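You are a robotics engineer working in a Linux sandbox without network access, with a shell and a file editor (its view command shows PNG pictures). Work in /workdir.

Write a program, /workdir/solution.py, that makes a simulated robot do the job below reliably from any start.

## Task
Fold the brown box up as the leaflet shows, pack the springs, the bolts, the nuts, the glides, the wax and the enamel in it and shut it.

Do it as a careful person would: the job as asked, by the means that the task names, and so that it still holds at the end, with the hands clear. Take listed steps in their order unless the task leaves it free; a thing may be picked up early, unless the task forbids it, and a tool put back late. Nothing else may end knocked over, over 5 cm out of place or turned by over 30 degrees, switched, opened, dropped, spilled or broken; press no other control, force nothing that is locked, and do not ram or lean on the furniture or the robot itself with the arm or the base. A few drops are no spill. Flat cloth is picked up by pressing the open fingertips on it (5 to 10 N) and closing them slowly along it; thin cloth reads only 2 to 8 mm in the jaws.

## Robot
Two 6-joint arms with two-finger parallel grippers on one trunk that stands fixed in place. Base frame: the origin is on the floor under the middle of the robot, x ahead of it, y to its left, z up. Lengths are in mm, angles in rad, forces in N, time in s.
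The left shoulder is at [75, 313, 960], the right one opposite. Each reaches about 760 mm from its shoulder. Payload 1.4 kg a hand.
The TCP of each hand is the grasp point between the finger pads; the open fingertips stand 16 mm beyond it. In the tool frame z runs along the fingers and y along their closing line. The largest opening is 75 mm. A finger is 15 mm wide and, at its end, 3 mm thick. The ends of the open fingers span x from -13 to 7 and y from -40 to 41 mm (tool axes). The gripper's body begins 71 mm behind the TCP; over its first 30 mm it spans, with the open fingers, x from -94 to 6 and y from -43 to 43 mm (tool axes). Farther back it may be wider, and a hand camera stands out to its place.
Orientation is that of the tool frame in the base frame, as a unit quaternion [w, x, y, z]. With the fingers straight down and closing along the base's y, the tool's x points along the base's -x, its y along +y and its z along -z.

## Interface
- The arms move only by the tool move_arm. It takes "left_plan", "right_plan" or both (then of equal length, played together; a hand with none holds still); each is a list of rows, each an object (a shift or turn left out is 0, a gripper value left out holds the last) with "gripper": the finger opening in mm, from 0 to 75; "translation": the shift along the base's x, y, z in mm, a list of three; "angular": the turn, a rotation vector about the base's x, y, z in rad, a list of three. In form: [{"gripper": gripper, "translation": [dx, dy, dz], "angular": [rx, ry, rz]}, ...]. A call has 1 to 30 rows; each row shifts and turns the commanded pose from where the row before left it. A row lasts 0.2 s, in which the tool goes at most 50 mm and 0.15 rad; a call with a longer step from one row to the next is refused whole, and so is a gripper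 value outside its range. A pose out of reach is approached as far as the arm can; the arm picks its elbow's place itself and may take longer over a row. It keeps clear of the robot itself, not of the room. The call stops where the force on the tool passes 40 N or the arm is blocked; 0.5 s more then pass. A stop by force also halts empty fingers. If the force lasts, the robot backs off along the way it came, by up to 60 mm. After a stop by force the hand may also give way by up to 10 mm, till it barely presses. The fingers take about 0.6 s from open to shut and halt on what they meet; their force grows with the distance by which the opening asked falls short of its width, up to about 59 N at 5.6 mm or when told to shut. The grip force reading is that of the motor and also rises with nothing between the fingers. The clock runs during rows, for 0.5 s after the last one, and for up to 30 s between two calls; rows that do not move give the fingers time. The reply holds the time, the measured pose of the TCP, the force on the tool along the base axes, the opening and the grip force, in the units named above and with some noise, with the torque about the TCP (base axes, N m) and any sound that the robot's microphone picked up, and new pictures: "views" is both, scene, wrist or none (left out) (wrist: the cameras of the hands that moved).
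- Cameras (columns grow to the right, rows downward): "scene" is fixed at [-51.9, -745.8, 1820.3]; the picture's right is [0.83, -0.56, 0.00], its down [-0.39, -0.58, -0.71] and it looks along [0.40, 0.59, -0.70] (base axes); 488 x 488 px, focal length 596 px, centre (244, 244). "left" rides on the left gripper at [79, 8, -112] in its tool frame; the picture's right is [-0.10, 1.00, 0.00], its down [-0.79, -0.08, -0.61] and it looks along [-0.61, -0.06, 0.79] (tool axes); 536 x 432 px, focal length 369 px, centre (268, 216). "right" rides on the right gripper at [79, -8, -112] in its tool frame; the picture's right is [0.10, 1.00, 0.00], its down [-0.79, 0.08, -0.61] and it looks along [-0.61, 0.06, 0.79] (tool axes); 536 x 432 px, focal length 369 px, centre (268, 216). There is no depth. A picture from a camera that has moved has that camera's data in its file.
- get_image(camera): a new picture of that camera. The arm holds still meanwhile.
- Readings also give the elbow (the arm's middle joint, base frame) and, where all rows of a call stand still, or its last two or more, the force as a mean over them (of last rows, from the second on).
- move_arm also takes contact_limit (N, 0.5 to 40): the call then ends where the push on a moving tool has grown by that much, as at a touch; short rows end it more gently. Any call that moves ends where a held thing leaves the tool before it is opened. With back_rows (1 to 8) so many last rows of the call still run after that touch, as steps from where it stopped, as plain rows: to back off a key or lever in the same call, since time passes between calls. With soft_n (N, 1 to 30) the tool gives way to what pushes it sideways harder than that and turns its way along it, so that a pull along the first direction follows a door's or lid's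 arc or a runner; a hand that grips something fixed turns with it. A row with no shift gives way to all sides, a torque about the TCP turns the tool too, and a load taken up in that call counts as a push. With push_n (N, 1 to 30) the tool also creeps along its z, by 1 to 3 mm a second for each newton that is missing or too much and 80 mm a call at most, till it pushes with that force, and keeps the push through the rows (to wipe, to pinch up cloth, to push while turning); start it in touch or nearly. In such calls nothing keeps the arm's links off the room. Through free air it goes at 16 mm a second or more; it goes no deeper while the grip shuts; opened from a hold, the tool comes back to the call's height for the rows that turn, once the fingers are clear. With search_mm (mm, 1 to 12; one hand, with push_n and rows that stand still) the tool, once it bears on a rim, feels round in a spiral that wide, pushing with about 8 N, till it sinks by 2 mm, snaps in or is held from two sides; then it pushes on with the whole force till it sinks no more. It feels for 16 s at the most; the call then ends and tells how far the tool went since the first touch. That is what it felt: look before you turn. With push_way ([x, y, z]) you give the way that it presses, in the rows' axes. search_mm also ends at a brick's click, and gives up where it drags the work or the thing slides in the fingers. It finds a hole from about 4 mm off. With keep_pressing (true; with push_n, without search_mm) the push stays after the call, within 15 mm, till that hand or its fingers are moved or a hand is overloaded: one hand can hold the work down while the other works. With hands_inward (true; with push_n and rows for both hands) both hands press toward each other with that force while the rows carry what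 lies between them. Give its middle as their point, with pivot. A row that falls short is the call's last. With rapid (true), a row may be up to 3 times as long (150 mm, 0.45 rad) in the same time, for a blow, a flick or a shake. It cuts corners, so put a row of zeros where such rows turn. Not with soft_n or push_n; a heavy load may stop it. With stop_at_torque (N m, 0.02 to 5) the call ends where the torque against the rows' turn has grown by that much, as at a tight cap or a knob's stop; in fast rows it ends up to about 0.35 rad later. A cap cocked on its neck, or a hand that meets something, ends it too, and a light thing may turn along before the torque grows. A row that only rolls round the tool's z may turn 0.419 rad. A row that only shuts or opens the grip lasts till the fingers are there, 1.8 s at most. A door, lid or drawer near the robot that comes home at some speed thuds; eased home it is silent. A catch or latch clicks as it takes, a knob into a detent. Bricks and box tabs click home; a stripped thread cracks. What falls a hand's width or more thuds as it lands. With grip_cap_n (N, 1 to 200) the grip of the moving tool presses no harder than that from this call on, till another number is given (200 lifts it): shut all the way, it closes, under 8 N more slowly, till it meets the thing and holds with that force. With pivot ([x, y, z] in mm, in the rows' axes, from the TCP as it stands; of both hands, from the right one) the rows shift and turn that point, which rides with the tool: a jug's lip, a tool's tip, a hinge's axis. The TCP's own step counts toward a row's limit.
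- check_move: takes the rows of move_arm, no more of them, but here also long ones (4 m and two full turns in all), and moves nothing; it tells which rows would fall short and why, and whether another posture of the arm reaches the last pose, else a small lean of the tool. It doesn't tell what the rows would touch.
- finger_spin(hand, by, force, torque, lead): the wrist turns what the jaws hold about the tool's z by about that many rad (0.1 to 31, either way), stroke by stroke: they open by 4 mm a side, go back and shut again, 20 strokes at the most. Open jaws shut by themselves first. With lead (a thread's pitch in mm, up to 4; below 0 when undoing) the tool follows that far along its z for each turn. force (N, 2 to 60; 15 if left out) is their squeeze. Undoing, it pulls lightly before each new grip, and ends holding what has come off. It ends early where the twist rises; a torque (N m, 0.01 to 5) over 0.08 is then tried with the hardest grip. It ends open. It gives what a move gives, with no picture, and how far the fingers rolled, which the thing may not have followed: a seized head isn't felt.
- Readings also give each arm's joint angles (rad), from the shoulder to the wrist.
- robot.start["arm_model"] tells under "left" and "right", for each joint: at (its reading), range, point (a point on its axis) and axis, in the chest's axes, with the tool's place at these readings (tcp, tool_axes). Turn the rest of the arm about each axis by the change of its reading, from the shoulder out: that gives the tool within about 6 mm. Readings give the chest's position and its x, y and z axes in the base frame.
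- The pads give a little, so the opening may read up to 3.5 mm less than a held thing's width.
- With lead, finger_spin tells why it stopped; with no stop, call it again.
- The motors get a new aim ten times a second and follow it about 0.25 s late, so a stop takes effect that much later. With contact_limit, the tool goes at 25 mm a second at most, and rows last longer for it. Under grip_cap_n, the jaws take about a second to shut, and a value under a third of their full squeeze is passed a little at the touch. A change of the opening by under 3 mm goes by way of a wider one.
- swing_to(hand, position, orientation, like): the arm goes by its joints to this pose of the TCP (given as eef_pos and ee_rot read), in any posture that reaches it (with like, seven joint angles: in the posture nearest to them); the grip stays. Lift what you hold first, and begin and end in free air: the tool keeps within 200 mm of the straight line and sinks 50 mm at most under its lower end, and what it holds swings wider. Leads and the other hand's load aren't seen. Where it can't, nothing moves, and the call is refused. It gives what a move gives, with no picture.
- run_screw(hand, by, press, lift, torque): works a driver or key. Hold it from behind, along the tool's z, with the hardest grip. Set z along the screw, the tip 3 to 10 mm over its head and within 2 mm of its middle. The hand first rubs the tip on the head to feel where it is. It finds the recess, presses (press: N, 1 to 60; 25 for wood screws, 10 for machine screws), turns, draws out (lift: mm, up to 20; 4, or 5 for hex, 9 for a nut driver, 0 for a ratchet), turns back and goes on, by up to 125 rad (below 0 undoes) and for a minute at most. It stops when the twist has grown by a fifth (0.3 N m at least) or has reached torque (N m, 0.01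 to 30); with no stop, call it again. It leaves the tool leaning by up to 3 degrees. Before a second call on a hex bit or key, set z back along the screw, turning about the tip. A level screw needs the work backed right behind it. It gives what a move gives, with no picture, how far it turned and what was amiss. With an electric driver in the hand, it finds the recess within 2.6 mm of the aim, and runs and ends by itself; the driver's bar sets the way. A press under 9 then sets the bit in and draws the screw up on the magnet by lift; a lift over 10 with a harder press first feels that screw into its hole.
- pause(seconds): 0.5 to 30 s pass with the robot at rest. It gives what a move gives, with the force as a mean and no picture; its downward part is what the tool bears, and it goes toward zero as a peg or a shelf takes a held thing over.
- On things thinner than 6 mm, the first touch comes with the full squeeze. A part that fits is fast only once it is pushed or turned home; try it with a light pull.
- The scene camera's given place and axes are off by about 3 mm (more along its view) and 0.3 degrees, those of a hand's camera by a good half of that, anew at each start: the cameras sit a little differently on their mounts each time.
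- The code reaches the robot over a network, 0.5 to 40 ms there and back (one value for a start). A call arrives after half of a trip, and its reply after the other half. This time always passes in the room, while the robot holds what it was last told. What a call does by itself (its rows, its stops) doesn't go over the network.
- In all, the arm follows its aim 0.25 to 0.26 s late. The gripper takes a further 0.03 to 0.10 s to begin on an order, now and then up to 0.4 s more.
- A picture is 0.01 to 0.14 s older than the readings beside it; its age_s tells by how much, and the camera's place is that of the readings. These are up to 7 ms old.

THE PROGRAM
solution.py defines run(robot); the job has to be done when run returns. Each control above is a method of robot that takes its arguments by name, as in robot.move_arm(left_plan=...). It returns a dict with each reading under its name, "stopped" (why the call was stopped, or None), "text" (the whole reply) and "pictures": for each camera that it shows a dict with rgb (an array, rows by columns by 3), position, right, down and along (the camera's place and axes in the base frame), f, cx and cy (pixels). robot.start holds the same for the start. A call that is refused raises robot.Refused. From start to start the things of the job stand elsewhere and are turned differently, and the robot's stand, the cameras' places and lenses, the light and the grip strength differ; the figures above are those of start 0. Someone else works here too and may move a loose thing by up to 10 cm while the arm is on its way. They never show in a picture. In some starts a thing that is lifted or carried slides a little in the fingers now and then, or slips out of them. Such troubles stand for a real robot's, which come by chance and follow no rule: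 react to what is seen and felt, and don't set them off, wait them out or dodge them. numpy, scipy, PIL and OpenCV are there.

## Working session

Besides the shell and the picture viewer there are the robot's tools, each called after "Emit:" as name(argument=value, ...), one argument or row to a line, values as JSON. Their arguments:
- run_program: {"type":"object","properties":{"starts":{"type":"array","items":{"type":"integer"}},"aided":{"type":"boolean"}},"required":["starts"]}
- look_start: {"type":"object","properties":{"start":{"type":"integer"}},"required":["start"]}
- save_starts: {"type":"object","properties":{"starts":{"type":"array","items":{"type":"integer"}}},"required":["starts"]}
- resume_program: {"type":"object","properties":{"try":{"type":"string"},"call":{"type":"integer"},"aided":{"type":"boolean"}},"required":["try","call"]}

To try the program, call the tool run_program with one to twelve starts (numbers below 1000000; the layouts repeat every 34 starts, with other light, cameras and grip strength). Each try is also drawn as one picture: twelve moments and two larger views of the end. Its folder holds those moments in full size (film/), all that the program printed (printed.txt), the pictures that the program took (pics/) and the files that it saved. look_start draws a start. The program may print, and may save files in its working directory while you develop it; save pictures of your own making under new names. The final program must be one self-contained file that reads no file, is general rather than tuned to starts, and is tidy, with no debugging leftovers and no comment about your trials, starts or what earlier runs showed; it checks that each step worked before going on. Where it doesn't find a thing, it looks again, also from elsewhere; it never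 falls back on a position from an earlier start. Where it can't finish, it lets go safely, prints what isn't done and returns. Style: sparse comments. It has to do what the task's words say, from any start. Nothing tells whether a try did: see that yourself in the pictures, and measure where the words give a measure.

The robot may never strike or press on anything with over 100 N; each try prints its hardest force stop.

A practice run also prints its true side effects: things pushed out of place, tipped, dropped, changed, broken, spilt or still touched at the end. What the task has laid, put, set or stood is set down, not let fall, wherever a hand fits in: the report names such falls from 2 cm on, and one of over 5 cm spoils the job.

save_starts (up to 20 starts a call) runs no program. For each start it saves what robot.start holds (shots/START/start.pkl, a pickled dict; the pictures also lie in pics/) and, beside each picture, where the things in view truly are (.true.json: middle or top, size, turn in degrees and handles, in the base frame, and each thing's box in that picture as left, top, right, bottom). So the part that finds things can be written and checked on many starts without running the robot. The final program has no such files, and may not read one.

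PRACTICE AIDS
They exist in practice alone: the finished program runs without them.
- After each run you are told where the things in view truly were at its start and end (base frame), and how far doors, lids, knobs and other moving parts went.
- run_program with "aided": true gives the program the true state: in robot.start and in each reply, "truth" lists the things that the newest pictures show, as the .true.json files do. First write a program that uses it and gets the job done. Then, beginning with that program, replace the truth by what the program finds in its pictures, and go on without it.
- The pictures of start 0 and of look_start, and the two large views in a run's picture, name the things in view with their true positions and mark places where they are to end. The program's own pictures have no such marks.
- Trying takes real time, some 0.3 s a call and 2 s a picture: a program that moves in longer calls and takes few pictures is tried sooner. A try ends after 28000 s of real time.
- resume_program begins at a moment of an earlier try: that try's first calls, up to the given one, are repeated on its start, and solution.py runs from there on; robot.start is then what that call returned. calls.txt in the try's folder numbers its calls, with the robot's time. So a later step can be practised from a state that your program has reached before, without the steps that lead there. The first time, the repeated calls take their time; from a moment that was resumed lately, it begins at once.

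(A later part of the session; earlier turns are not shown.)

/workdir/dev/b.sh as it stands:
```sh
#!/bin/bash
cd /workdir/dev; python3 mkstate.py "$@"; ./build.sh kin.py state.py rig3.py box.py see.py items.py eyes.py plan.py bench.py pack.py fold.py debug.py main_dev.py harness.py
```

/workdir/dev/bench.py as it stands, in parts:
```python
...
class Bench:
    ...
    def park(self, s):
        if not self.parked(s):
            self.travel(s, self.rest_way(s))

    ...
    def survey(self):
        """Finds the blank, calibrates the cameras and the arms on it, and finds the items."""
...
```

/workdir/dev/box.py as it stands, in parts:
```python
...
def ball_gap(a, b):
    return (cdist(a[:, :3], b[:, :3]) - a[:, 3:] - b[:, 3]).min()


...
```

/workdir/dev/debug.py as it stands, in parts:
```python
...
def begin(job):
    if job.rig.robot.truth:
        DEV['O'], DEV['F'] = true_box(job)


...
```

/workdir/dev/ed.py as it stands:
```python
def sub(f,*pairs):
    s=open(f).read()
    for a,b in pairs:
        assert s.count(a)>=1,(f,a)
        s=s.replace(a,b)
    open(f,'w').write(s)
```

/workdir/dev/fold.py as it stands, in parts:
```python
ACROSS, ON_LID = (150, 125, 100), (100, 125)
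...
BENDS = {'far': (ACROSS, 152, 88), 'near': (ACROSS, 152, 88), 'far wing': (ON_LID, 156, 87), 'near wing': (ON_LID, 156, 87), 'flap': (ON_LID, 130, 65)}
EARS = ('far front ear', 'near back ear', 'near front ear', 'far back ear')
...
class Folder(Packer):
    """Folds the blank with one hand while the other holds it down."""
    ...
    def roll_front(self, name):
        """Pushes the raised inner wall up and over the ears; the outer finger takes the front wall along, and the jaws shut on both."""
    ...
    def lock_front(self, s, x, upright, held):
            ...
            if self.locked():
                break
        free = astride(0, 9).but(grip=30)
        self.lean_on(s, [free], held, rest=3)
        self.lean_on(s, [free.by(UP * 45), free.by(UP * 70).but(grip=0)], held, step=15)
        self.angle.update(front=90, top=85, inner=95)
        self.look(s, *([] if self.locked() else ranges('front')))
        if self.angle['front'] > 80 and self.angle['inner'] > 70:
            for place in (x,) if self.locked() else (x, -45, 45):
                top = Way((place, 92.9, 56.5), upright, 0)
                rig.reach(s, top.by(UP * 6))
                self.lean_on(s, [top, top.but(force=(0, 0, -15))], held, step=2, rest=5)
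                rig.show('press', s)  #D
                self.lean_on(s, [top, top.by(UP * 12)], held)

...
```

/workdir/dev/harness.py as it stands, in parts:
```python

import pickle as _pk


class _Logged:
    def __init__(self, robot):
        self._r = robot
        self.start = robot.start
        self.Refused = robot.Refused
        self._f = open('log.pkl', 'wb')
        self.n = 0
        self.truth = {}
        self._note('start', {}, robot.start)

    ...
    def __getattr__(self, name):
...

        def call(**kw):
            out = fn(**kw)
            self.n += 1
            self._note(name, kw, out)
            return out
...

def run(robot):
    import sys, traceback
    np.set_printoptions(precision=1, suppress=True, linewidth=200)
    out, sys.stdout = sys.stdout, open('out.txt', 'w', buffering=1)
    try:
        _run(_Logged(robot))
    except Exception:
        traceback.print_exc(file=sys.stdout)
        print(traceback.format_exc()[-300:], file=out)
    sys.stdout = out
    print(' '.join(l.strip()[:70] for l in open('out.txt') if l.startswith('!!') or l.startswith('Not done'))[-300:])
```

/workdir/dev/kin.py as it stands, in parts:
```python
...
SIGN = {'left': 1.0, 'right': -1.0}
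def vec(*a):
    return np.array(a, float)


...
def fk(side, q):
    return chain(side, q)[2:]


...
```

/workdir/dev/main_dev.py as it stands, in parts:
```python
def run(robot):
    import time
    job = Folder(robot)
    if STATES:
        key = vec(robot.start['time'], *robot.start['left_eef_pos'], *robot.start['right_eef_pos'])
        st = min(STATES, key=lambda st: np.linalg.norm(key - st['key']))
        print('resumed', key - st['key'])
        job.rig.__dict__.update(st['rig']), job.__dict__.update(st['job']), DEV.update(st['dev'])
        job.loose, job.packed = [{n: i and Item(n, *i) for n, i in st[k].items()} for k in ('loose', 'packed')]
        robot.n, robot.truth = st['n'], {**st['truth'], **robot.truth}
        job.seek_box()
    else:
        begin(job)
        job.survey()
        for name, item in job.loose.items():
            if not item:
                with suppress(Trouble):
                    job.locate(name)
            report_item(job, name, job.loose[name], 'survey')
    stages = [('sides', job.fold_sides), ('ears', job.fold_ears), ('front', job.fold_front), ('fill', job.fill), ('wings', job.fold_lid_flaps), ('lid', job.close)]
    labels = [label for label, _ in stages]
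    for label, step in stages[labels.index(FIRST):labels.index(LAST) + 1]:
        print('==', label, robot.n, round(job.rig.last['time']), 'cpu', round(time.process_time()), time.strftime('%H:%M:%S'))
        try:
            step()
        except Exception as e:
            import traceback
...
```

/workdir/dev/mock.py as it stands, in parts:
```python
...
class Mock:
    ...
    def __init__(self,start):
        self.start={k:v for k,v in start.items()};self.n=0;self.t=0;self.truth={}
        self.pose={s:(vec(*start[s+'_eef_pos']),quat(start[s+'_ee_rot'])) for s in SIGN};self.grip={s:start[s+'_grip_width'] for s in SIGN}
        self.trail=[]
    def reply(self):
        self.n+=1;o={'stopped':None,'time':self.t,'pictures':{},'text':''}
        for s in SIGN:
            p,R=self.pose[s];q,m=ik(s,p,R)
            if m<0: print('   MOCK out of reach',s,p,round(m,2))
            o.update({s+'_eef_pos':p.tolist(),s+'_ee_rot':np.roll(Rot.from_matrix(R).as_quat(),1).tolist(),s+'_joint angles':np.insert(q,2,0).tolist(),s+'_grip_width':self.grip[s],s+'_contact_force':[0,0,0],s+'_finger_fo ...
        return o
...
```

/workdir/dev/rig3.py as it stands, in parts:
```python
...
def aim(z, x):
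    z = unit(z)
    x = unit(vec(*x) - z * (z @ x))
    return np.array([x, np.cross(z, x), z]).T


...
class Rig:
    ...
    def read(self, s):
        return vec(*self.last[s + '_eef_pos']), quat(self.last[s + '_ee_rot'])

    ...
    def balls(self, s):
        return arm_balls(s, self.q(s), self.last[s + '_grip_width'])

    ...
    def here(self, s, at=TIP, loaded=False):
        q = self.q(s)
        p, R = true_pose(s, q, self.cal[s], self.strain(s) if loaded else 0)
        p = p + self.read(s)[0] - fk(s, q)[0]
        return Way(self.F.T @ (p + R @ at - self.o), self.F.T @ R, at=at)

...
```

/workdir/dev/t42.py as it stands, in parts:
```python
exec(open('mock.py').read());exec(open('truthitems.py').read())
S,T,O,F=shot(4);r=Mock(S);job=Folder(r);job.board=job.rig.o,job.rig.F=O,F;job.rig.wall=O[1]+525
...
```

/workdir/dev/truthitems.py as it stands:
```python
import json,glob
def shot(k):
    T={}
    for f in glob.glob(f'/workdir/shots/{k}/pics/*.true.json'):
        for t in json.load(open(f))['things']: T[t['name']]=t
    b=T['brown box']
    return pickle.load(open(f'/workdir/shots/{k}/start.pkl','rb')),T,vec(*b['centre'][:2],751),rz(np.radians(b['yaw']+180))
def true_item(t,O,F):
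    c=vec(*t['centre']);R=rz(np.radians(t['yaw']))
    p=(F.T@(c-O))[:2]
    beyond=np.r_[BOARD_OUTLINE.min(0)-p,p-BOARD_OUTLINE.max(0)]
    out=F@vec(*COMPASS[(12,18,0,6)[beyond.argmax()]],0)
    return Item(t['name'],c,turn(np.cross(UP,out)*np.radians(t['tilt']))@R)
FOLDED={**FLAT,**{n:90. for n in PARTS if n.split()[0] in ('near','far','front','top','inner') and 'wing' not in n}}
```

```bash
cd /workdir/dev; export OMP_NUM_THREADS=1 OPENBLAS_NUM_THREADS=1; cat > e1.py <<'EOF'
from ed import sub
sub('main_dev.py',
("""        begin(job)
        job.survey()
""","""        begin(job)
        if any(np.linalg.norm(vec(*robot.start['left_eef_pos'][:2]) - p) < 2 for p in LOW):
            print('!! low sides forced')
            BENDS.update(far=(ACROSS, 140, 70), near=(ACROSS, 140, 70))
            job.seat_sides = lambda: None
        job.survey()
"""),
("\n\ndef run(robot):", "\nLOW = [(315.2, 114.3), (267.1, 450.3)]\n\n\ndef run(robot):"))
sub('harness.py',
("        def call(**kw):\n", "        def call(**kw):\n            if _tm.time() > self.t0 + 80 * 60:\n                raise TimeoutError('budget')\n"),
("        self.n = 0\n", "        self.n, self.t0 = 0, _tm.time()\n"),
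("import pickle as _pk\n", "import pickle as _pk, time as _tm\n"))
EOF
python3 e1.py; rm e1.py; ./b.sh; cat > t43.py <<'EOF'
exec(open('mock.py').read());exec(open('truthitems.py').read())
from collections import defaultdict
class Seen: support=defaultdict(lambda:5);share=.8;points=500
for bx,by in ((360,152),(466,50)):
    S,T,O,F=shot(4);r=Mock(S);job=Folder(r);O=vec(bx,by,751);job.board=job.rig.o,job.rig.F=O,F;job.rig.wall=O[1]+525
    job.angle.update(near=88,far=88,front=11,top=1,inner=0,**{e:88 for e in EARS})
    Folder.look=lambda *a,**k:Seen
    rep=r.reply
    def reply():
        o=rep()
        for s in SIGN:
            o[s+'_grip_width']=max(o[s+'_grip_width'],1.2)
            q=job.rig.aim[s];p,R=fk(s,q)
            if s in job.rig.goal: o.update({s+'_eef_pos':p.tolist(),s+'_ee_rot':np.roll(Rot.from_matrix(R).as_quat(),1).tolist(),s+'_joint angles':np.insert(q,2,0).tolist()})
        return o
    r.reply=reply
    for s in SIGN: job.park(s)
    g0=job.rig.go
    def go(goals,**kw):
        ok=g0(goals,**kw)
        if job.angle['front']>7 and 'left' in goals: print('     tip',job.rig.here('left').p,job.rig.here('left').R[:,2]*57,'gap',round(ball_gap(job.rig.balls('left'),job.rig.balls('right'))))
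        return ok
    job.rig.go=go
    job.roll_front('front')
EOF
python3 t43.py | grep -v extra | cut -c1-150 | awk 'NR>30 && NR<75 || /REACH|MOCK|Trace|Error|plan/'
```

```text
  plan roll left room 14.9 z [  0.   -9.9 -56.1] x [-1.  0.  0.] [  0.  204.7  20. ] hold [  0. -45.   3.] [ 15.9  21.5 -50.3] [-0.9 -0.1 -0.3]
     tip [ 0.7 85.1 28.9] [  0.1  10.5 -56. ] gap 40
     tip [-0.  91.4 20.7] [ -0.   12.8 -55.5] gap 38
     tip [-0.  93.3 21.1] [ -0.   12.8 -55.5] gap 40
36 shut 1.2 l at [-0.  97.8 55. ] err [-0.  0. -0.] [ 0.  0. -0.] push [ 0.  0. -0.]
     tip [-0.  93.9 22.9] [ -0.   1. -57.] gap 67
37 rolled 1.2 l at [-0.  97.8 55. ] err [-0.  0. -0.] [ 0.  0. -0.] push [-0.  0.  0.]
     tip [-0.  93.9 22.9] [ -0.   1. -57.] gap 67
     tip [-0.  93.9 14.9] [ -0.   1. -57.] gap 67
39 down l at [-0.  97.8 47. ] err [-0.  0. -0.] [ 0.  0. -0.] push [-0.  0. -0.]
     tip [-79.5  93.   29.8] [-26.8   0.  -50.3] gap 71
40 over l at [-79.5  93.   29.8] err [-0.  0. -0.] [ 0.  0. -0.] push [-0. -0. -0.]
     tip [-80.2  92.7  18.6] [-26.7  -0.1 -50.3] gap 71
41 pressed 1.2 l at [40. 93. 57.] err [-0.  0. -0.] [0. 0. 0.] push [  0.  -2. -20.]
     tip [-83.9  93.3  16.7] [-27.3  -0.  -50. ] gap 72
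42 pressed 1.2 l at [40. 93. 57.] err [ 0. -0. -0.] [-0. -0. -0.] push [ -0.  -2. -32.]
     tip [-0.  93.9 16.9] [ -0.   1. -57.] gap 67
     tip [-0.  91.4 20.7] [ -0.   12.8 -55.5] gap 38
     tip [-0.  93.3 21.1] [ -0.   12.8 -55.5] gap 40
45 shut 1.2 l at [-0.  97.8 55. ] err [-0.  0. -0.] [ 0.  0. -0.] push [-0.  0. -0.]
     tip [-0.  93.9 22.9] [ -0.   1. -57.] gap 67
46 rolled 1.2 l at [-0.  97.8 55. ] err [-0.  0. -0.] [ 0.  0. -0.] push [-0.  0.  0.]
     tip [-0.  93.9 22.9] [ -0.   1. -57.] gap 67
     tip [-0.  93.9 14.9] [ -0.   1. -57.] gap 67
48 down l at [-0.  97.8 47. ] err [-0.  0. -0.] [ 0.  0. -0.] push [-0.  0. -0.]
     tip [-79.5  93.   29.8] [-26.8   0.  -50.3] gap 71
49 over l at [-79.5  93.   29.8] err [-0.  0. -0.] [ 0.  0. -0.] push [-0. -0. -0.]
     tip [-80.2  92.7  18.6] [-26.7  -0.1 -50.3] gap 71
50 pressed 1.2 l at [40. 93. 57.] err [-0.  0. -0.] [0. 0. 0.] push [  0.  -2. -20.]
     tip [-83.9  93.3  16.7] [-27.3  -0.  -50. ] gap 72
51 pressed 1.2 l at [40. 93. 57.] err [ 0. -0. -0.] [-0. -0. -0.] push [ -0.  -2. -32.]
     tip [-0.  93.9 16.9] [ -0.   1. -57.] gap 67
     tip [-0.  93.3 23. ] [ -0.   0. -57.] gap 68
     tip [-0.  93.3 93. ] [ -0.   0. -57.] gap 68
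     tip [-0.  92.9 62.5] [ -0.   0. -57.] gap 74
     tip [-0.6 93.6 54.7] [ -0.    0.2 -57. ] gap 73
56 press l at [-0.  92.9 56.5] err [-0.  0. -0.] [-0.  0. -0.] push [  0.   0. -15.]
     tip [-0.  92.9 68.5] [ -0.   0. -57.] gap 72
     tip [-45.   92.9  62.5] [ -0.   0. -57.] gap 74
     tip [-45.5  93.6  55. ] [  0.    0.2 -57. ] gap 73
59 press l at [-45.   92.9  56.5] err [-0.  0. -0.] [-0.  0. -0.] push [  0.   0. -15.]
     tip [-45.   92.9  68.5] [ -0.   0. -57.] gap 72
     tip [45.  92.9 62.5] [ -0.   0. -57.] gap 77
     tip [44.3 93.5 54.4] [ -0.1   0.2 -57. ] gap 76
62 press l at [45.  92.9 56.5] err [-0. -0. -0.] [-0.  0. -0.] push [  0.   0. -15.]
  plan roll left room 12.8 z [  0.   -9.9 -56.1] x [-1.  0.  0.] [  0.  204.7  20. ] hold [  0. -45.   3.] [ 21.4  16.1 -50.3] [-0.9  0.2 -0.3]
  REACH left [45.  92.9 62.5] [17.6 69.3 29.1 80.5 90.  17.6] -0.01
   MOCK row out of reach left [512.8 142.6 835.2] -0.01
   MOCK row out of reach left [512.8 142.6 835.2] -0.01
   MOCK row out of reach left [512.8 142.6 835.2] -0.01
   MOCK row out of reach left [512.8 142.6 835.2] -0.01
   MOCK out of reach left [512.8 142.6 835.2] -0.01
  REACH left [45.  92.9 56.5] [17.6 69.  30.9 78.8 90.  17.6] -0.0
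   MOCK row out of reach left [514.  142.2 833.8] -0.01
   MOCK row out of reach left [515.3 141.8 832.5] -0.0
   MOCK row out of reach left [516.5 141.4 831.1] -0.0
  REACH left [45.  92.9 56.5] [17.6 69.  30.9 78.8 90.  17.6] -0.0
  REACH left [45.  92.9 68.5] [17.6 69.7 26.8 82.3 90.  17.6] -0.02
   MOCK row out of reach left [515.6 142.8 828.5] -0.0
   MOCK row out of reach left [514.  142.1 833.2] -0.0
   MOCK row out of reach left [513.3 142.4 837.2] -0.01
   MOCK row out of reach left [512.6 142.6 841.2] -0.02
   MOCK out of reach left [512.6 142.6 841.2] -0.02
```

```bash
cd /workdir/dev; sed -i 's/else (x, -45, 45):/else (x, -45, 25):/' fold.py; ./b.sh; cat state.py | cut -c1-150
```

```text
import pickle, base64
FIRST, LAST = 'sides', 'lid'
STATES = pickle.loads(base64.b64decode(b'gARdlC4='))
```

Emit:
run_program(
  starts=[0,2,3,4,7,8,9,11,12,14,17,18],
  aided=true,
)

```text
start 0: the program ran to its end; ended at 2103 s after 785 calls; force stops 2, the hardest at 41 N; side effects: none; picture: runs/058_start0/film.png
truly, at the start (base frame, mm): brown box middle [489.0, 143.0, 752.0], turned -180.0 degrees; springs middle [640.0, 504.0, 757.0], turned -135.0 degrees; brown box inside top [489.0, 142.0, 754.0], turned -180.0 degrees; bolts middle [509.0, 406.0, 761.0], turned -152.0 degrees; nuts middle [353.0, 497.0, 759.0], turned -113.0 degrees; glides middle [635.0, -345.0, 761.0], turned -88.0 degrees; wax middle [580.0, -361.0, 760.0], turned 8.0 degrees; enamel middle [682.0, -265.0, 757.0], turned -92.0 degrees; brown box right front ear middle [361.0, 265.0, 752.0], turned to -0.0 degrees (shut 90.0, open 0.0); brown box inner wall middle [488.0, 326.0, 752.0], turned to 0.0 degrees (shut 90.0, open 0.0); brown box lid flap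 middle [491.0, -211.0, 752.0], turned to 0.0 degrees (shut 90.0, open 0.0); brown box wall top middle [488.0, 297.0, 752.0], turned to 0.0 degrees (shut 90.0, open 0.0); brown box right lid wing middle [373.0, -102.0, 752.0], turned to 0.0 degrees (shut 90.0, open 0.0); brown box front wall middle [489.0, 267.0, 752.0], turned to -0.0 degrees (shut 90.0, open 0.0); brown box right side middle [361.0, 143.0, 752.0], turned to 0.0 degrees (shut 90.0, open 0.0)
truly, at the end (base frame, mm): brown box middle [442.0, 170.0, 752.0], turned -180.0 degrees; brown box wall top middle [441.0, 263.0, 806.0], turned to 83.5 degrees (shut 90.0, open 0.0); brown box front wall middle [441.0, 266.0, 779.0], turned to 89.5 degrees (shut 90.0, open 0.0); brown box inner wall middle [441.0, 259.0, 780.0], turned to 95.7 degrees (shut 90.0, open 0.0); brown box lid flap middle [441.0, 255.0, 777.0], turned to 85.5 degrees (shut 90.0, open 0.0); brown box right side middle [340.0, 169.0, 779.0], turned to 90.8 degrees (shut 90.0, open 0.0); brown box right lid wing middle [345.0, 165.0, 781.0], turned to 91.8 degrees (shut 90.0, open 0.0); brown box lid middle [442.0, 163.0, 802.0], turned to 94.3 degrees (shut 90.0, open 0.0); brown box left side middle [543.0, 170.0, 779.0], turned to 90.1 degrees (shut 90.0, open 0.0)
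truly, parts that move: brown box right front ear turns from 90 (shut) to 0 (open) degrees: -0 at the start, -54.2 to 152.1 on the way, 89.6 at the end; brown box inner wall turns from 90 (shut) to 0 (open) degrees: 0 at the start, 0 to 110.6 on the way, 95.7 at the end; brown box lid flap turns from 90 (shut) to 0 (open) degrees: 0 at the start, 0 to 130.8 on the way, 85.5 at the end; brown box wall top turns from 90 (shut) to 0 (open) degrees: 0 at the start, 0 to 97.9 on the way, 83.5 at the end; brown box right lid wing turns from 90 (shut) to 0 (open) degrees: 0 at the start, 0 to 153.9 on the way, 91.8 at the end; brown box front wall turns from 90 (shut) to 0 (open) degrees: -0 at the start, -3.1 to 90.5 on the way, 89.5 at the end; brown box right side turns from 90 (shut) to 0 (open) degrees: 0 at the start, 0 to 153.4 on the way, 90.8 at the end; brown box left front ear turns from 90 (shut) to 0 (open) degrees: -0 at the start, -68.7 to 144 on the way, 89.6 at the end

start 2: the program ran to its end; ended at 2196 s after 819 calls; force stops 0; side effects: none; picture: runs/058_start2/film.png
truly, at the start (base frame, mm): brown box middle [460.0, 152.0, 752.0], turned -180.0 degrees; springs middle [426.0, 497.0, 759.0], turned 17.0 degrees; brown box inside top [460.0, 150.0, 754.0], turned -180.0 degrees; bolts middle [605.0, 515.0, 758.0], turned -128.0 degrees; nuts middle [294.0, 379.0, 760.0], turned 12.0 degrees; glides middle [295.0, -319.0, 761.0], turned -150.0 degrees; wax middle [558.0, -403.0, 749.0], turned -175.0 degrees; enamel middle [394.0, -347.0, 760.0], turned 178.0 degrees; brown box lid flap middle [460.0, -203.0, 752.0], turned to 0.0 degrees (shut 90.0, open 0.0); brown box right front ear middle [332.0, 274.0, 752.0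], turned to -0.0 degrees (shut 90.0, open 0.0); brown box inner wall middle [460.0, 334.0, 752.0], turned to 0.0 degrees (shut 90.0, open 0.0); brown box right lid wing middle [342.0, -93.0, 752.0], turned to 0.0 degrees (shut 90.0, open 0.0); brown box wall top middle [460.0, 305.0, 752.0], turned to -0.0 degrees (shut 90.0, open 0.0); brown box front wall middle [460.0, 275.0, 752.0], turned to -0.0 degrees (shut 90.0, open 0.0); brown box lid middle [460.0, -89.0, 752.0], turned to 0.0 degrees (shut 90.0, open 0.0); brown box right side middle [332.0, 152.0, 752.0], turned to 0.0 degrees (shut 90.0, open 0.0)
truly, at the end (base frame, mm): brown box middle [416.0, 437.0, 752.0], turned 180.0 degrees; springs middle [458.0, 449.0, 762.0], turned -105.0 degrees; brown box inside top [415.0, 435.0, 754.0], turned 180.0 degrees; bolts middle [362.0, 472.0, 764.0], turned -180.0 degrees; nuts middle [401.0, 416.0, 763.0], turned 90.0 degrees; glides middle [356.0, 400.0, 764.0], turned -89.0 degrees; wax middle [438.0, 373.0, 763.0], turned 119.0 degrees; enamel middle [351.0, 387.0, 783.0], turned 148.0 degrees; brown box right side middle [314.0, 437.0, 779.0], turned to 89.6 degrees (shut 90.0, open 0.0); brown box wall top middle [416.0, 530.0, 805.0], turned to 93.5 degrees (shut 90.0, open 0.0); brown box right back ear middle [343.0, 341.0, 779.0], turned to 85.0 degrees (shut 90.0, open 0.0); brown box inner wall middle [416.0, 527.0, 779.0], turned to 85.7 degrees (shut 90.0, open 0.0); brown box front wall middle [416.0, 534.0, 779.0], turned to 89.5 degrees (shut 90.0, open 0.0); brown box back wall middle [415.0, 314.0, 754.0], turned to 2.6 degrees (shut 90.0, open 0.0); brown box left side middle [516.0, 437.0, 779.0], turned to 91.2 degrees (shut 90.0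, open 0.0); brown box left back ear middle [487.0, 343.0, 778.0], turned to 88.2 degrees (shut 90.0, open 0.0)
truly, parts that move: brown box lid flap turns from 90 (shut) to 0 (open) degrees: 0 at the start, 0 to 133.5 on the way, 73.7 at the end; brown box right front ear turns from 90 (shut) to 0 (open) degrees: -0 at the start, -54.7 to 146.7 on the way, 89.6 at the end; brown box inner wall turns from 90 (shut) to 0 (open) degrees: 0 at the start, 0 to 107.7 on the way, 85.7 at the end; brown box right lid wing turns from 90 (shut) to 0 (open) degrees: 0 at the start, 0 to 154.1 on the way, 89.6 at the end; brown box wall top turns from 90 (shut) to 0 (open) degrees: -0 at the start, -0 to 97.6 on the way, 93.5 at the end; brown box front wall turns from 90 (shut) to 0 (open) degrees: -0 at the start, -7.7 to 90.6 on the way, 89.5 at the end; brown box lid turns from 90 (shut) to 0 (open) degrees: 0 at the start, -2.6 to 13.2 on the way, -2.6 at the end; brown box right side turns from 90 (shut) to 0 (open) degrees: 0 at the start, 0 to 153.6 on the way, 89.6 at the end
!! lid the lid does not stay shut

start 3: the program ran to its end; ended at 2087 s after 783 calls; force stops 1, the hardest at 43 N; side effects: none; picture: runs/058_start3/film.png
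truly, at the start (base frame, mm): brown box middle [501.0, 48.0, 752.0], turned 179.0 degrees; springs middle [638.0, 366.0, 759.0], turned -161.0 degrees; brown box inside top [501.0, 47.0, 754.0], turned 179.0 degrees; bolts middle [393.0, 432.0, 755.0], turned 101.0 degrees; nuts middle [313.0, 43.0, 755.0], turned 102.0 degrees; glides middle [352.0, -410.0, 761.0], turned -78.0 degrees; wax middle [434.0, -475.0, 756.0], turned -141.0 degrees; enamel middle [518.0, -392.0, 760.0], turned 175.0 degrees; brown box right lid wing middle [377.0, -194.0, 752.0], turned to 0.0 degrees (shut 90.0, open 0.0); brown box lid middle [495.0, -193.0, 752.0], turned to 0.0 degrees (shut 90.0, open 0.0); brown box lid flap middle [492.0, -306.0, 752.0], turned to 0.0 degrees (shut 90.0, open 0.0); brown box right back ear middle [370.0, -71.0, 752.0], turned to 0.0 degrees (shut 90.0, open 0.0); brown box back wall middle [498.0, -75.0, 752.0], turned to -0.0 degrees (shut 90.0, open 0.0); packing board middle [499.0, -33.0, 745.0], turned -91.0 degrees; brown box left lid wing middle [613.0, -199.0, 752.0], turned to 0.0 degrees (shut 90.0, open 0.0); brown box right side middle [373.0, 51.0, 752.0], turned to 0.0 degrees (shut 90.0, open 0.0)
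truly, at the end (base frame, mm): brown box wall top middle [440.0, 143.0, 805.0], turned to 94.2 degrees (shut 90.0, open 0.0); brown box front wall middle [440.0, 146.0, 779.0], turned to 89.5 degrees (shut 90.0, open 0.0); brown box inner wall middle [440.0, 139.0, 779.0], turned to 85.0 degrees (shut 90.0, open 0.0); brown box lid flap middle [440.0, 135.0, 777.0], turned to 85.5 degrees (shut 90.0, open 0.0); brown box right side middle [340.0, 47.0, 779.0], turned to 89.7 degrees (shut 90.0, open 0.0); brown box right lid wing middle [345.0, 43.0, 781.0], turned to 90.6 degrees (shut 90.0, open 0.0); brown box lid middle [442.0, 42.0, 802.0], turned to 94.3 degrees (shut 90.0, open 0.0)
truly, parts that move: brown box right lid wing turns from 90 (shut) to 0 (open) degrees: 0 at the start, 0 to 154.5 on the way, 90.6 at the end; brown box lid turns from 90 (shut) to 0 (open) degrees: 0 at the start, -1.5 to 94.3 on the way, 94.3 at the end; brown box lid flap turns from 90 (shut) to 0 (open) degrees: 0 at the start, 0 to 142.2 on the way, 85.5 at the end; brown box right back ear turns from 90 (shut) to 0 (open) degrees: 0 at the start, -27.7 to 144.4 on the way, 89.5 at the end; brown box back wall turns from 90 (shut) to 0 (open) degrees: -0 at the start, -0.1 to 90.5 on the way, 87.7 at the end; brown box left lid wing turns from 90 (shut) to 0 (open) degrees: 0 at the start, 0 to 155.2 on the way, 91.6 at the end; brown box right side turns from 90 (shut) to 0 (open) degrees: 0 at the start, 0 to 152.6 on the way, 89.7 at the end; brown box right front ear turns from 90 (shut) to 0 (open) degrees: -0 at the start, -51.4 to 145.4 on the way, 89.6 at the end

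start 4: the program ran to its end; ended at 1911 s after 702 calls; force stops 0; side effects: none; picture: runs/058_start4/film.png
truly, at the start (base frame, mm): brown box middle [410.0, 52.0, 752.0], turned -180.0 degrees; springs middle [469.0, 394.0, 759.0], turned -120.0 degrees; brown box inside top [410.0, 50.0, 754.0], turned -180.0 degrees; bolts middle [253.0, 420.0, 757.0], turned -37.0 degrees; nuts middle [250.0, 254.0, 760.0], turned 14.0 degrees; glides middle [549.0, -411.0, 761.0], turned 41.0 degrees; wax middle [382.0, -504.0, 749.0], turned 65.0 degrees; enamel middle [265.0, -391.0, 760.0], turned 177.0 degrees; brown box right front ear middle [282.0, 174.0, 752.0], turned to -0.0 degrees (shut 90.0, open 0.0); brown box right side middle [282.0, 52.0, 752.0], turned to 0.0 degrees (shut 90.0, open 0.0); brown box front wall middle [410.0, 175.0, 752.0], turned to -0.0 degrees (shut 90.0, open 0.0); brown box wall top middle [410.0, 205.0, 752.0], turned to -0.0 degrees (shut 90.0, open 0.0); brown box inner wall middle [410.0, 234.0, 752.0], turned to 0.0 degrees (shut 90.0, open 0.0); packing board middle [410.0, -30.0, 745.0], turned -90.0 degrees; brown box right back ear middle [282.0, -71.0, 752.0], turned to 0.0 degrees (shut 90.0, open 0.0); brown box lid flap middle [410.0, -303.0, 752.0], turned to 0.0 degrees (shut 90.0, open 0.0)
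truly, at the end (base frame, mm): brown box wall top middle [415.0, 133.0, 805.0], turned to 90.5 degrees (shut 90.0, open 0.0); brown box front wall middle [415.0, 137.0, 779.0], turned to 89.5 degrees (shut 90.0, open 0.0); brown box inner wall middle [416.0, 130.0, 779.0], turned to 88.7 degrees (shut 90.0, open 0.0); brown box lid flap middle [416.0, 125.0, 777.0], turned to 85.5 degrees (shut 90.0, open 0.0); brown box right side middle [315.0, 38.0, 779.0], turned to 89.6 degrees (shut 90.0, open 0.0); brown box right lid wing middle [320.0, 34.0, 781.0], turned to 89.7 degrees (shut 90.0, open 0.0); brown box lid middle [417.0, 33.0, 802.0], turned to 94.3 degrees (shut 90.0, open 0.0)
truly, parts that move: brown box right front ear turns from 90 (shut) to 0 (open) degrees: -0 at the start, -5.3 to 146.8 on the way, 89.6 at the end; brown box right side turns from 90 (shut) to 0 (open) degrees: 0 at the start, 0 to 137.2 on the way, 89.6 at the end; brown box front wall turns from 90 (shut) to 0 (open) degrees: -0 at the start, -0 to 96.6 on the way, 89.5 at the end; brown box wall top turns from 90 (shut) to 0 (open) degrees: -0 at the start, -0 to 96.4 on the way, 90.5 at the end; brown box inner wall turns from 90 (shut) to 0 (open) degrees: 0 at the start, 0 to 111.5 on the way, 88.7 at the end; brown box right back ear turns from 90 (shut) to 0 (open) degrees: 0 at the start, -5.3 to 143.4 on the way, 89.5 at the end; brown box lid flap turns from 90 (shut) to 0 (open) degrees: 0 at the start, 0 to 134.7 on the way, 85.5 at the end; brown box right lid wing turns from 90 (shut) to 0 (open) degrees: 0 at the start, 0 to 151.6 on the way, 89.7 at the end
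!! low sides forced

start 7: the program ran to its end; ended at 964 s after 330 calls; force stops 1, the hardest at 42 N; side effects: none; picture: runs/058_start7/film.png
truly, at the start (base frame, mm): brown box middle [360.0, 38.0, 752.0], turned -180.0 degrees; springs middle [524.0, 380.0, 759.0], turned -98.0 degrees; brown box inside top [360.0, 36.0, 754.0], turned -180.0 degrees; bolts middle [369.0, 407.0, 756.0], turned 153.0 degrees; nuts middle [183.0, 248.0, 759.0], turned -155.0 degrees; glides middle [287.0, -369.0, 761.0], turned -173.0 degrees; wax middle [242.0, -497.0, 749.0], turned -29.0 degrees; enamel middle [356.0, -434.0, 760.0], turned -13.0 degrees; brown box back wall middle [360.0, -86.0, 752.0], turned to -0.0 degrees (shut 90.0, open 0.0); brown box lid middle [361.0, -204.0, 752.0], turned to 0.0 degrees (shut 90.0, open 0.0); brown box right back ear middle [232.0, -86.0, 752.0], turned to 0.0 degrees (shut 90.0, open 0.0); brown box right lid wing middle [243.0, -208.0, 752.0], turned to 0.0 degrees (shut 90.0, open 0.0); packing board middle [360.0, -44.0, 745.0], turned -90.0 degrees; brown box lid flap middle [362.0, -317.0, 752.0], turned to 0.0 degrees (shut 90.0, open 0.0); brown box left lid wing middle [479.0, -206.0, 752.0], turned to 0.0 degrees (shut 90.0, open 0.0); brown box right side middle [231.0, 37.0, 752.0], turned to 0.0 degrees (shut 90.0, open 0.0)
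truly, at the end (base frame, mm): brown box middle [361.0, 21.0, 752.0], turned -175.0 degrees; springs middle [524.0, 380.0, 759.0], turned -98.0 degrees; brown box inside top [361.0, 19.0, 754.0], turned -175.0 degrees; bolts middle [369.0, 408.0, 756.0], turned 154.0 degrees; nuts middle [182.0, 248.0, 758.0], turned -157.0 degrees; glides middle [289.0, -377.0, 761.0], turned 173.0 degrees; wax middle [242.0, -497.0, 749.0], turned -29.0 degrees; enamel middle [356.0, -434.0, 760.0], turned -13.0 degrees; brown box lid flap middle [394.0, -332.0, 752.0], turned to 0.0 degrees (shut 90.0, open 0.0); brown box inner wall middle [348.0, 157.0, 816.0], turned to 5.0 degrees (shut 90.0, open 0.0); brown box right lid wing middle [267.0, -234.0, 753.0], turned to 0.0 degrees (shut 90.0, open 0.0); brown box wall top middle [348.0, 160.0, 787.0], turned to 56.8 degrees (shut 90.0, open 0.0); brown box front wall middle [350.0, 139.0, 768.0], turned to 35.4 degrees (shut 90.0, open 0.0); brown box lid middle [384.0, -219.0, 753.0], turned to -0.1 degrees (shut 90.0, open 0.0); brown box right front ear middle [277.0, 108.0, 783.0], turned to 87.0 degrees (shut 90.0, open 0.0); brown box left front ear middle [425.0, 122.0, 780.0], turned to 88.4 degrees (shut 90.0, open 0.0)
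truly, parts that move: brown box back wall turns from 90 (shut) to 0 (open) degrees: -0 at the start, -0 to 0.2 on the way, 0.1 at the end; brown box lid turns from 90 (shut) to 0 (open) degrees: 0 at the start, -0.2 to 0 on the way, -0.1 at the end; brown box right back ear turns from 90 (shut) to 0 (open) degrees: 0 at the start, -7.2 to 143.7 on the way, 85.4 at the end; brown box right lid wing turns from 90 (shut) to 0 (open) degrees: 0 at the start, 0 to 0 on the way, 0 at the end; brown box lid flap turns from 90 (shut) to 0 (open) degrees: 0 at the start, 0 to 0 on the way, 0 at the end; brown box left lid wing turns from 90 (shut) to 0 (open) degrees: 0 at the start, 0 to 0 on the way, 0 at the end; brown box right side turns from 90 (shut) to 0 (open) degrees: 0 at the start, 0 to 138.1 on the way, 82.3 at the end; brown box inner wall turns from 90 (shut) to 0 (open) degrees: 0 at the start, -2.6 to 19.3 on the way, 5 at the end
!! low sides forced !! front the front wall does not lock

start 8: the program ran to its end; ended at 1981 s after 777 calls; force stops 0; side effects: none; picture: runs/058_start8/film.png
truly, at the start (base frame, mm): brown box middle [410.0, 14.0, 752.0], turned 180.0 degrees; springs middle [476.0, 323.0, 759.0], turned 179.0 degrees; brown box inside top [410.0, 12.0, 754.0], turned 180.0 degrees; bolts middle [270.0, 245.0, 761.0], turned -9.0 degrees; nuts middle [544.0, 385.0, 749.0], turned 78.0 degrees; wax middle [273.0, -351.0, 760.0], turned 66.0 degrees; enamel middle [422.0, -506.0, 757.0], turned 163.0 degrees; brown box right back ear middle [281.0, -108.0, 752.0], turned to 0.0 degrees (shut 90.0, open 0.0); brown box right lid wing middle [291.0, -231.0, 752.0], turned to 0.0 degrees (shut 90.0, open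 0.0); brown box right side middle [282.0, 14.0, 752.0], turned to 0.0 degrees (shut 90.0, open 0.0); brown box back wall middle [409.0, -110.0, 752.0], turned to -0.0 degrees (shut 90.0, open 0.0); packing board middle [410.0, -68.0, 745.0], turned -90.0 degrees; brown box lid middle [409.0, -228.0, 752.0], turned to 0.0 degrees (shut 90.0, open 0.0); brown box right front ear middle [283.0, 137.0, 752.0], turned to -0.0 degrees (shut 90.0, open 0.0); brown box inner wall middle [411.0, 196.0, 752.0], turned to 0.0 degrees (shut 90.0, open 0.0); brown box lid flap middle [408.0, -341.0, 752.0], turned to 0.0 degrees (shut 90.0, open 0.0)
truly, at the end (base frame, mm): brown box wall top middle [411.0, 114.0, 806.0], turned to 82.9 degrees (shut 90.0, open 0.0); brown box front wall middle [412.0, 118.0, 779.0], turned to 89.5 degrees (shut 90.0, open 0.0); brown box inner wall middle [411.0, 111.0, 780.0], turned to 96.2 degrees (shut 90.0, open 0.0); brown box lid flap middle [411.0, 106.0, 777.0], turned to 85.5 degrees (shut 90.0, open 0.0); brown box right side middle [310.0, 21.0, 779.0], turned to 90.0 degrees (shut 90.0, open 0.0); brown box right lid wing middle [315.0, 17.0, 781.0], turned to 91.6 degrees (shut 90.0, open 0.0); brown box lid middle [411.0, 14.0, 802.0], turned to 94.3 degrees (shut 90.0, open 0.0); brown box right back ear middle [339.0, -72.0, 779.0], turned to 89.5 degrees (shut 90.0, open 0.0)
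truly, parts that move: brown box right back ear turns from 90 (shut) to 0 (open) degrees: 0 at the start, -62.4 to 145.4 on the way, 89.5 at the end; brown box right lid wing turns from 90 (shut) to 0 (open) degrees: 0 at the start, 0 to 155.2 on the way, 91.6 at the end; brown box right side turns from 90 (shut) to 0 (open) degrees: 0 at the start, 0 to 155.7 on the way, 90 at the end; brown box back wall turns from 90 (shut) to 0 (open) degrees: -0 at the start, -0.1 to 90.5 on the way, 87.8 at the end; brown box lid turns from 90 (shut) to 0 (open) degrees: 0 at the start, -1.9 to 94.3 on the way, 94.3 at the end; brown box right front ear turns from 90 (shut) to 0 (open) degrees: -0 at the start, -62.4 to 143.6 on the way, 89.6 at the end; brown box inner wall turns from 90 (shut) to 0 (open) degrees: 0 at the start, 0 to 110.7 on the way, 96.2 at the end; brown box lid flap turns from 90 (shut) to 0 (open) degrees: 0 at the start, 0 to 138.3 on the way, 85.5 at the end

start 9: the program ran to its end; ended at 2736 s after 1057 calls; force stops 5, the hardest at 43 N; side effects: none; picture: runs/058_start9/film.png
truly, at the start (base frame, mm): brown box middle [510.0, 47.0, 752.0], turned -180.0 degrees; springs middle [648.0, 335.0, 759.0], turned -41.0 degrees; brown box inside top [510.0, 46.0, 754.0], turned -180.0 degrees; bolts middle [365.0, 267.0, 761.0], turned -21.0 degrees; nuts middle [492.0, 395.0, 760.0], turned 104.0 degrees; glides middle [619.0, -457.0, 761.0], turned -139.0 degrees; wax middle [475.0, -371.0, 760.0], turned -54.0 degrees; enamel middle [329.0, -279.0, 755.0], turned 14.0 degrees; brown box right lid wing middle [394.0, -198.0, 752.0], turned to 0.0 degrees (shut 90.0, open 0.0); brown box right back ear middle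 [383.0, -76.0, 752.0], turned to 0.0 degrees (shut 90.0, open 0.0); brown box lid middle [512.0, -194.0, 752.0], turned to 0.0 degrees (shut 90.0, open 0.0); brown box back wall middle [511.0, -76.0, 752.0], turned to -0.0 degrees (shut 90.0, open 0.0); brown box lid flap middle [513.0, -307.0, 752.0], turned to 0.0 degrees (shut 90.0, open 0.0); packing board middle [511.0, -34.0, 745.0], turned -90.0 degrees; brown box right side middle [382.0, 46.0, 752.0], turned to 0.0 degrees (shut 90.0, open 0.0); brown box left lid wing middle [630.0, -196.0, 752.0], turned to 0.0 degrees (shut 90.0, open 0.0)
truly, at the end (base frame, mm): brown box wall top middle [441.0, 152.0, 806.0], turned to 77.5 degrees (shut 90.0, open 0.0); brown box front wall middle [440.0, 155.0, 779.0], turned to 89.6 degrees (shut 90.0, open 0.0); brown box inner wall middle [441.0, 148.0, 781.0], turned to 101.6 degrees (shut 90.0, open 0.0); brown box lid flap middle [441.0, 143.0, 777.0], turned to 85.5 degrees (shut 90.0, open 0.0); brown box right side middle [345.0, 52.0, 779.0], turned to 89.6 degrees (shut 90.0, open 0.0); brown box right lid wing middle [349.0, 48.0, 781.0], turned to 88.1 degrees (shut 90.0, open 0.0); brown box lid middle [447.0, 51.0, 802.0], turned to 94.3 degrees (shut 90.0, open 0.0)
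truly, parts that move: brown box right lid wing turns from 90 (shut) to 0 (open) degrees: 0 at the start, 0 to 154.2 on the way, 88.1 at the end; brown box right back ear turns from 90 (shut) to 0 (open) degrees: 0 at the start, -69.1 to 156.8 on the way, 92.6 at the end; brown box lid turns from 90 (shut) to 0 (open) degrees: 0 at the start, -5.2 to 94.3 on the way, 94.3 at the end; brown box back wall turns from 90 (shut) to 0 (open) degrees: -0 at the start, -5.6 to 90.5 on the way, 87.8 at the end; brown box lid flap turns from 90 (shut) to 0 (open) degrees: 0 at the start, 0 to 129.6 on the way, 85.5 at the end; brown box right side turns from 90 (shut) to 0 (open) degrees: 0 at the start, 0 to 158 on the way, 89.6 at the end; brown box left lid wing turns from 90 (shut) to 0 (open) degrees: 0 at the start, 0 to 160.8 on the way, 95.6 at the end; brown box right front ear turns from 90 (shut) to 0 (open) degrees: -0 at the start, -69.2 to 94 on the way, 89.6 at the end

start 11: the program ran to its end; ended at 1997 s after 737 calls; force stops 1, the hardest at 44 N; side effects: none; picture: runs/058_start11/film.png
truly, at the start (base frame, mm): brown box middle [360.0, 102.0, 752.0], turned -180.0 degrees; springs middle [495.0, 463.0, 757.0], turned 150.0 degrees; brown box inside top [360.0, 100.0, 754.0], turned -180.0 degrees; bolts middle [313.0, 468.0, 757.0], turned -30.0 degrees; nuts middle [407.0, 363.0, 760.0], turned -55.0 degrees; glides middle [519.0, -400.0, 761.0], turned -78.0 degrees; wax middle [251.0, -451.0, 749.0], turned -102.0 degrees; enamel middle [350.0, -397.0, 760.0], turned 17.0 degrees; brown box lid flap middle [360.0, -253.0, 752.0], turned to 0.0 degrees (shut 90.0, open 0.0); brown box inner wall middle [360.0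, 284.0, 752.0], turned to 0.0 degrees (shut 90.0, open 0.0); brown box wall top middle [360.0, 255.0, 752.0], turned to 0.0 degrees (shut 90.0, open 0.0); brown box right front ear middle [232.0, 224.0, 752.0], turned to -0.0 degrees (shut 90.0, open 0.0); brown box front wall middle [360.0, 225.0, 752.0], turned to -0.0 degrees (shut 90.0, open 0.0); brown box right lid wing middle [242.0, -143.0, 752.0], turned to 0.0 degrees (shut 90.0, open 0.0); brown box lid middle [360.0, -139.0, 752.0], turned to 0.0 degrees (shut 90.0, open 0.0); brown box left front ear middle [488.0, 224.0, 752.0], turned to -0.0 degrees (shut 90.0, open 0.0)
truly, at the end (base frame, mm): brown box wall top middle [360.0, 187.0, 805.0], turned to 90.8 degrees (shut 90.0, open 0.0); brown box front wall middle [359.0, 190.0, 779.0], turned to 89.5 degrees (shut 90.0, open 0.0); brown box inner wall middle [360.0, 183.0, 779.0], turned to 88.4 degrees (shut 90.0, open 0.0); brown box lid flap middle [361.0, 178.0, 777.0], turned to 85.6 degrees (shut 90.0, open 0.0); brown box lid middle [372.0, 87.0, 802.0], turned to 94.1 degrees (shut 90.0, open 0.0); brown box right side middle [270.0, 82.0, 779.0], turned to 89.7 degrees (shut 90.0, open 0.0); brown box right lid wing middle [275.0, 78.0, 781.0], turned to 88.1 degrees (shut 90.0, open 0.0); brown box left side middle [471.0, 106.0, 779.0], turned to 91.1 degrees (shut 90.0, open 0.0)
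truly, parts that move: brown box lid flap turns from 90 (shut) to 0 (open) degrees: 0 at the start, 0 to 130.4 on the way, 85.6 at the end; brown box inner wall turns from 90 (shut) to 0 (open) degrees: 0 at the start, 0 to 110.6 on the way, 88.4 at the end; brown box wall top turns from 90 (shut) to 0 (open) degrees: 0 at the start, 0 to 97 on the way, 90.8 at the end; brown box right front ear turns from 90 (shut) to 0 (open) degrees: -0 at the start, -65 to 98 on the way, 89.6 at the end; brown box front wall turns from 90 (shut) to 0 (open) degrees: -0 at the start, -0 to 91.1 on the way, 89.5 at the end; brown box right lid wing turns from 90 (shut) to 0 (open) degrees: 0 at the start, 0 to 155.5 on the way, 88.1 at the end; brown box lid turns from 90 (shut) to 0 (open) degrees: 0 at the start, -1.7 to 94.2 on the way, 94.1 at the end; brown box left front ear turns from 90 (shut) to 0 (open) degrees: -0 at the start, -67.4 to 157.2 on the way, 89.6 at the end

start 12: the program ran to its end; ended at 1446 s after 513 calls; force stops 6, the hardest at 43 N; side effects: none; picture: runs/058_start12/film.png
truly, at the start (base frame, mm): brown box middle [503.0, 51.0, 752.0], turned -180.0 degrees; springs middle [451.0, 367.0, 759.0], turned 10.0 degrees; brown box inside top [503.0, 49.0, 754.0], turned -180.0 degrees; bolts middle [613.0, 410.0, 758.0], turned 166.0 degrees; nuts middle [352.0, 413.0, 757.0], turned -15.0 degrees; glides middle [401.0, -392.0, 761.0], turned 67.0 degrees; wax middle [515.0, -474.0, 756.0], turned 64.0 degrees; enamel middle [410.0, -473.0, 756.0], turned -135.0 degrees; brown box right front ear middle [374.0, 173.0, 752.0], turned to -0.0 degrees (shut 90.0, open 0.0); brown box right side middle [375.0, 50.0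, 752.0], turned to 0.0 degrees (shut 90.0, open 0.0); brown box front wall middle [502.0, 174.0, 752.0], turned to -0.0 degrees (shut 90.0, open 0.0); brown box wall top middle [502.0, 204.0, 752.0], turned to 0.0 degrees (shut 90.0, open 0.0); brown box inner wall middle [502.0, 234.0, 752.0], turned to 0.0 degrees (shut 90.0, open 0.0); brown box right back ear middle [375.0, -72.0, 752.0], turned to 0.0 degrees (shut 90.0, open 0.0); brown box lid flap middle [505.0, -304.0, 752.0], turned to 0.0 degrees (shut 90.0, open 0.0); brown box right lid wing middle [386.0, -194.0, 752.0], turned to 0.0 degrees (shut 90.0, open 0.0)
truly, at the end (base frame, mm): brown box middle [479.0, 54.0, 752.0], turned -179.0 degrees; springs middle [452.0, 368.0, 759.0], turned 10.0 degrees; brown box inside top [479.0, 53.0, 754.0], turned -179.0 degrees; bolts middle [614.0, 413.0, 757.0], turned 170.0 degrees; nuts middle [353.0, 415.0, 756.0], turned -8.0 degrees; glides middle [402.0, -391.0, 761.0], turned 67.0 degrees; wax middle [515.0, -476.0, 755.0], turned 62.0 degrees; enamel middle [411.0, -474.0, 755.0], turned -136.0 degrees; brown box right front ear middle [377.0, 174.0, 779.0], turned to 4.5 degrees (shut 90.0, open 0.0); brown box inner wall middle [475.0, 231.0, 770.0], turned to 32.3 degrees (shut 90.0, open 0.0); brown box lid flap middle [487.0, -300.0, 752.0], turned to 0.0 degrees (shut 90.0, open 0.0); brown box wall top middle [475.0, 207.0, 754.0], turned to 3.8 degrees (shut 90.0, open 0.0); brown box right lid wing middle [366.0, -193.0, 753.0], turned to 0.2 degrees (shut 90.0, open 0.0); brown box front wall middle [476.0, 178.0, 753.0], turned to 0.9 degrees (shut 90.0, open 0.0); brown box lid middle [484.0, -187.0, 753.0], turned to -0.0 degrees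 (shut 90.0, open 0.0); brown box left front ear middle [550.0, 151.0, 780.0], turned to 85.9 degrees (shut 90.0, open 0.0)
truly, parts that move: brown box right front ear turns from 90 (shut) to 0 (open) degrees: -0 at the start, -75.3 to 34.4 on the way, 4.5 at the end; brown box right side turns from 90 (shut) to 0 (open) degrees: 0 at the start, 0 to 159.9 on the way, 90.5 at the end; brown box front wall turns from 90 (shut) to 0 (open) degrees: -0 at the start, -7.3 to 1.5 on the way, 0.9 at the end; brown box wall top turns from 90 (shut) to 0 (open) degrees: 0 at the start, 0 to 15.4 on the way, 3.8 at the end; brown box inner wall turns from 90 (shut) to 0 (open) degrees: 0 at the start, 0 to 64.6 on the way, 32.3 at the end; brown box right back ear turns from 90 (shut) to 0 (open) degrees: 0 at the start, -75.3 to 33.3 on the way, 5.2 at the end; brown box lid flap turns from 90 (shut) to 0 (open) degrees: 0 at the start, 0 to 0 on the way, 0 at the end; brown box right lid wing turns from 90 (shut) to 0 (open) degrees: 0 at the start, 0 to 0.2 on the way, 0.2 at the end
!! ears the near back ear does not stay in !! front the front wall does not lock

start 14: the program ran to its end; ended at 1939 s after 720 calls; force stops 1, the hardest at 42 N; side effects: none; picture: runs/058_start14/film.png
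truly, at the start (base frame, mm): brown box middle [449.0, 136.0, 752.0], turned 180.0 degrees; springs middle [632.0, 454.0, 756.0], turned -84.0 degrees; brown box inside top [449.0, 135.0, 754.0], turned 180.0 degrees; bolts middle [344.0, 516.0, 755.0], turned -26.0 degrees; nuts middle [432.0, 396.0, 760.0], turned 150.0 degrees; glides middle [475.0, -449.0, 750.0], turned -178.0 degrees; wax middle [383.0, -284.0, 760.0], turned 105.0 degrees; enamel middle [564.0, -443.0, 749.0], turned 119.0 degrees; brown box right front ear middle [322.0, 259.0, 752.0], turned to -0.0 degrees (shut 90.0, open 0.0); brown box inner wall middle [450.0, 319.0, 752.0], turned to 0.0 degrees (shut 90.0, open 0.0); brown box wall top middle [450.0, 290.0, 752.0], turned to 0.0 degrees (shut 90.0, open 0.0); brown box lid flap middle [448.0, -218.0, 752.0], turned to 0.0 degrees (shut 90.0, open 0.0); brown box front wall middle [450.0, 260.0, 752.0], turned to -0.0 degrees (shut 90.0, open 0.0); brown box right lid wing middle [331.0, -108.0, 752.0], turned to 0.0 degrees (shut 90.0, open 0.0); brown box right side middle [321.0, 137.0, 752.0], turned to 0.0 degrees (shut 90.0, open 0.0); brown box lid middle [449.0, -105.0, 752.0], turned to 0.0 degrees (shut 90.0, open 0.0)
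truly, at the end (base frame, mm): brown box wall top middle [426.0, 234.0, 806.0], turned to 89.3 degrees (shut 90.0, open 0.0); brown box front wall middle [426.0, 238.0, 779.0], turned to 89.5 degrees (shut 90.0, open 0.0); brown box inner wall middle [426.0, 230.0, 780.0], turned to 89.9 degrees (shut 90.0, open 0.0); brown box lid flap middle [426.0, 226.0, 777.0], turned to 85.5 degrees (shut 90.0, open 0.0); brown box right side middle [324.0, 141.0, 779.0], turned to 90.0 degrees (shut 90.0, open 0.0); brown box right lid wing middle [329.0, 137.0, 781.0], turned to 89.9 degrees (shut 90.0, open 0.0); brown box lid middle [426.0, 134.0, 802.0], turned to 94.3 degrees (shut 90.0, open 0.0)
truly, parts that move: brown box right front ear turns from 90 (shut) to 0 (open) degrees: -0 at the start, -56.9 to 150.3 on the way, 89.6 at the end; brown box inner wall turns from 90 (shut) to 0 (open) degrees: 0 at the start, 0 to 109.4 on the way, 89.9 at the end; brown box wall top turns from 90 (shut) to 0 (open) degrees: 0 at the start, 0 to 98.5 on the way, 89.3 at the end; brown box lid flap turns from 90 (shut) to 0 (open) degrees: 0 at the start, 0 to 138 on the way, 85.5 at the end; brown box front wall turns from 90 (shut) to 0 (open) degrees: -0 at the start, -1.3 to 90.6 on the way, 89.5 at the end; brown box right lid wing turns from 90 (shut) to 0 (open) degrees: 0 at the start, 0 to 156.3 on the way, 89.9 at the end; brown box right side turns from 90 (shut) to 0 (open) degrees: 0 at the start, 0 to 154.2 on the way, 90 at the end; brown box lid turns from 90 (shut) to 0 (open) degrees: 0 at the start, -1.6 to 94.3 on the way, 94.3 at the end

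start 17: the program ran to its end; ended at 2315 s after 866 calls; force stops 1, the hardest at 40 N; side effects: none; picture: runs/058_start17/film.png
truly, at the start (base frame, mm): brown box middle [360.0, 152.0, 752.0], turned -180.0 degrees; springs middle [542.0, 449.0, 757.0], turned 46.0 degrees; brown box inside top [360.0, 150.0, 754.0], turned -180.0 degrees; bolts middle [335.0, 532.0, 755.0], turned -101.0 degrees; nuts middle [397.0, 519.0, 756.0], turned -64.0 degrees; glides middle [202.0, -244.0, 761.0], turned -145.0 degrees; wax middle [380.0, -296.0, 760.0], turned -117.0 degrees; enamel middle [410.0, -394.0, 749.0], turned -58.0 degrees; brown box front wall middle [360.0, 275.0, 752.0], turned to -0.0 degrees (shut 90.0, open 0.0); brown box right lid wing middle [242.0, -93.0, 752.0], turned to 0.0 degrees (shut 90.0, open 0.0); brown box wall top middle [360.0, 305.0, 752.0], turned to 0.0 degrees (shut 90.0, open 0.0); brown box inner wall middle [360.0, 334.0, 752.0], turned to 0.0 degrees (shut 90.0, open 0.0); brown box lid middle [360.0, -90.0, 752.0], turned to 0.0 degrees (shut 90.0, open 0.0); brown box right back ear middle [232.0, 29.0, 752.0], turned to 0.0 degrees (shut 90.0, open 0.0); brown box right front ear middle [232.0, 274.0, 752.0], turned to -0.0 degrees (shut 90.0, open 0.0); brown box back wall middle [360.0, 28.0, 752.0], turned to -0.0 degrees (shut 90.0, open 0.0)
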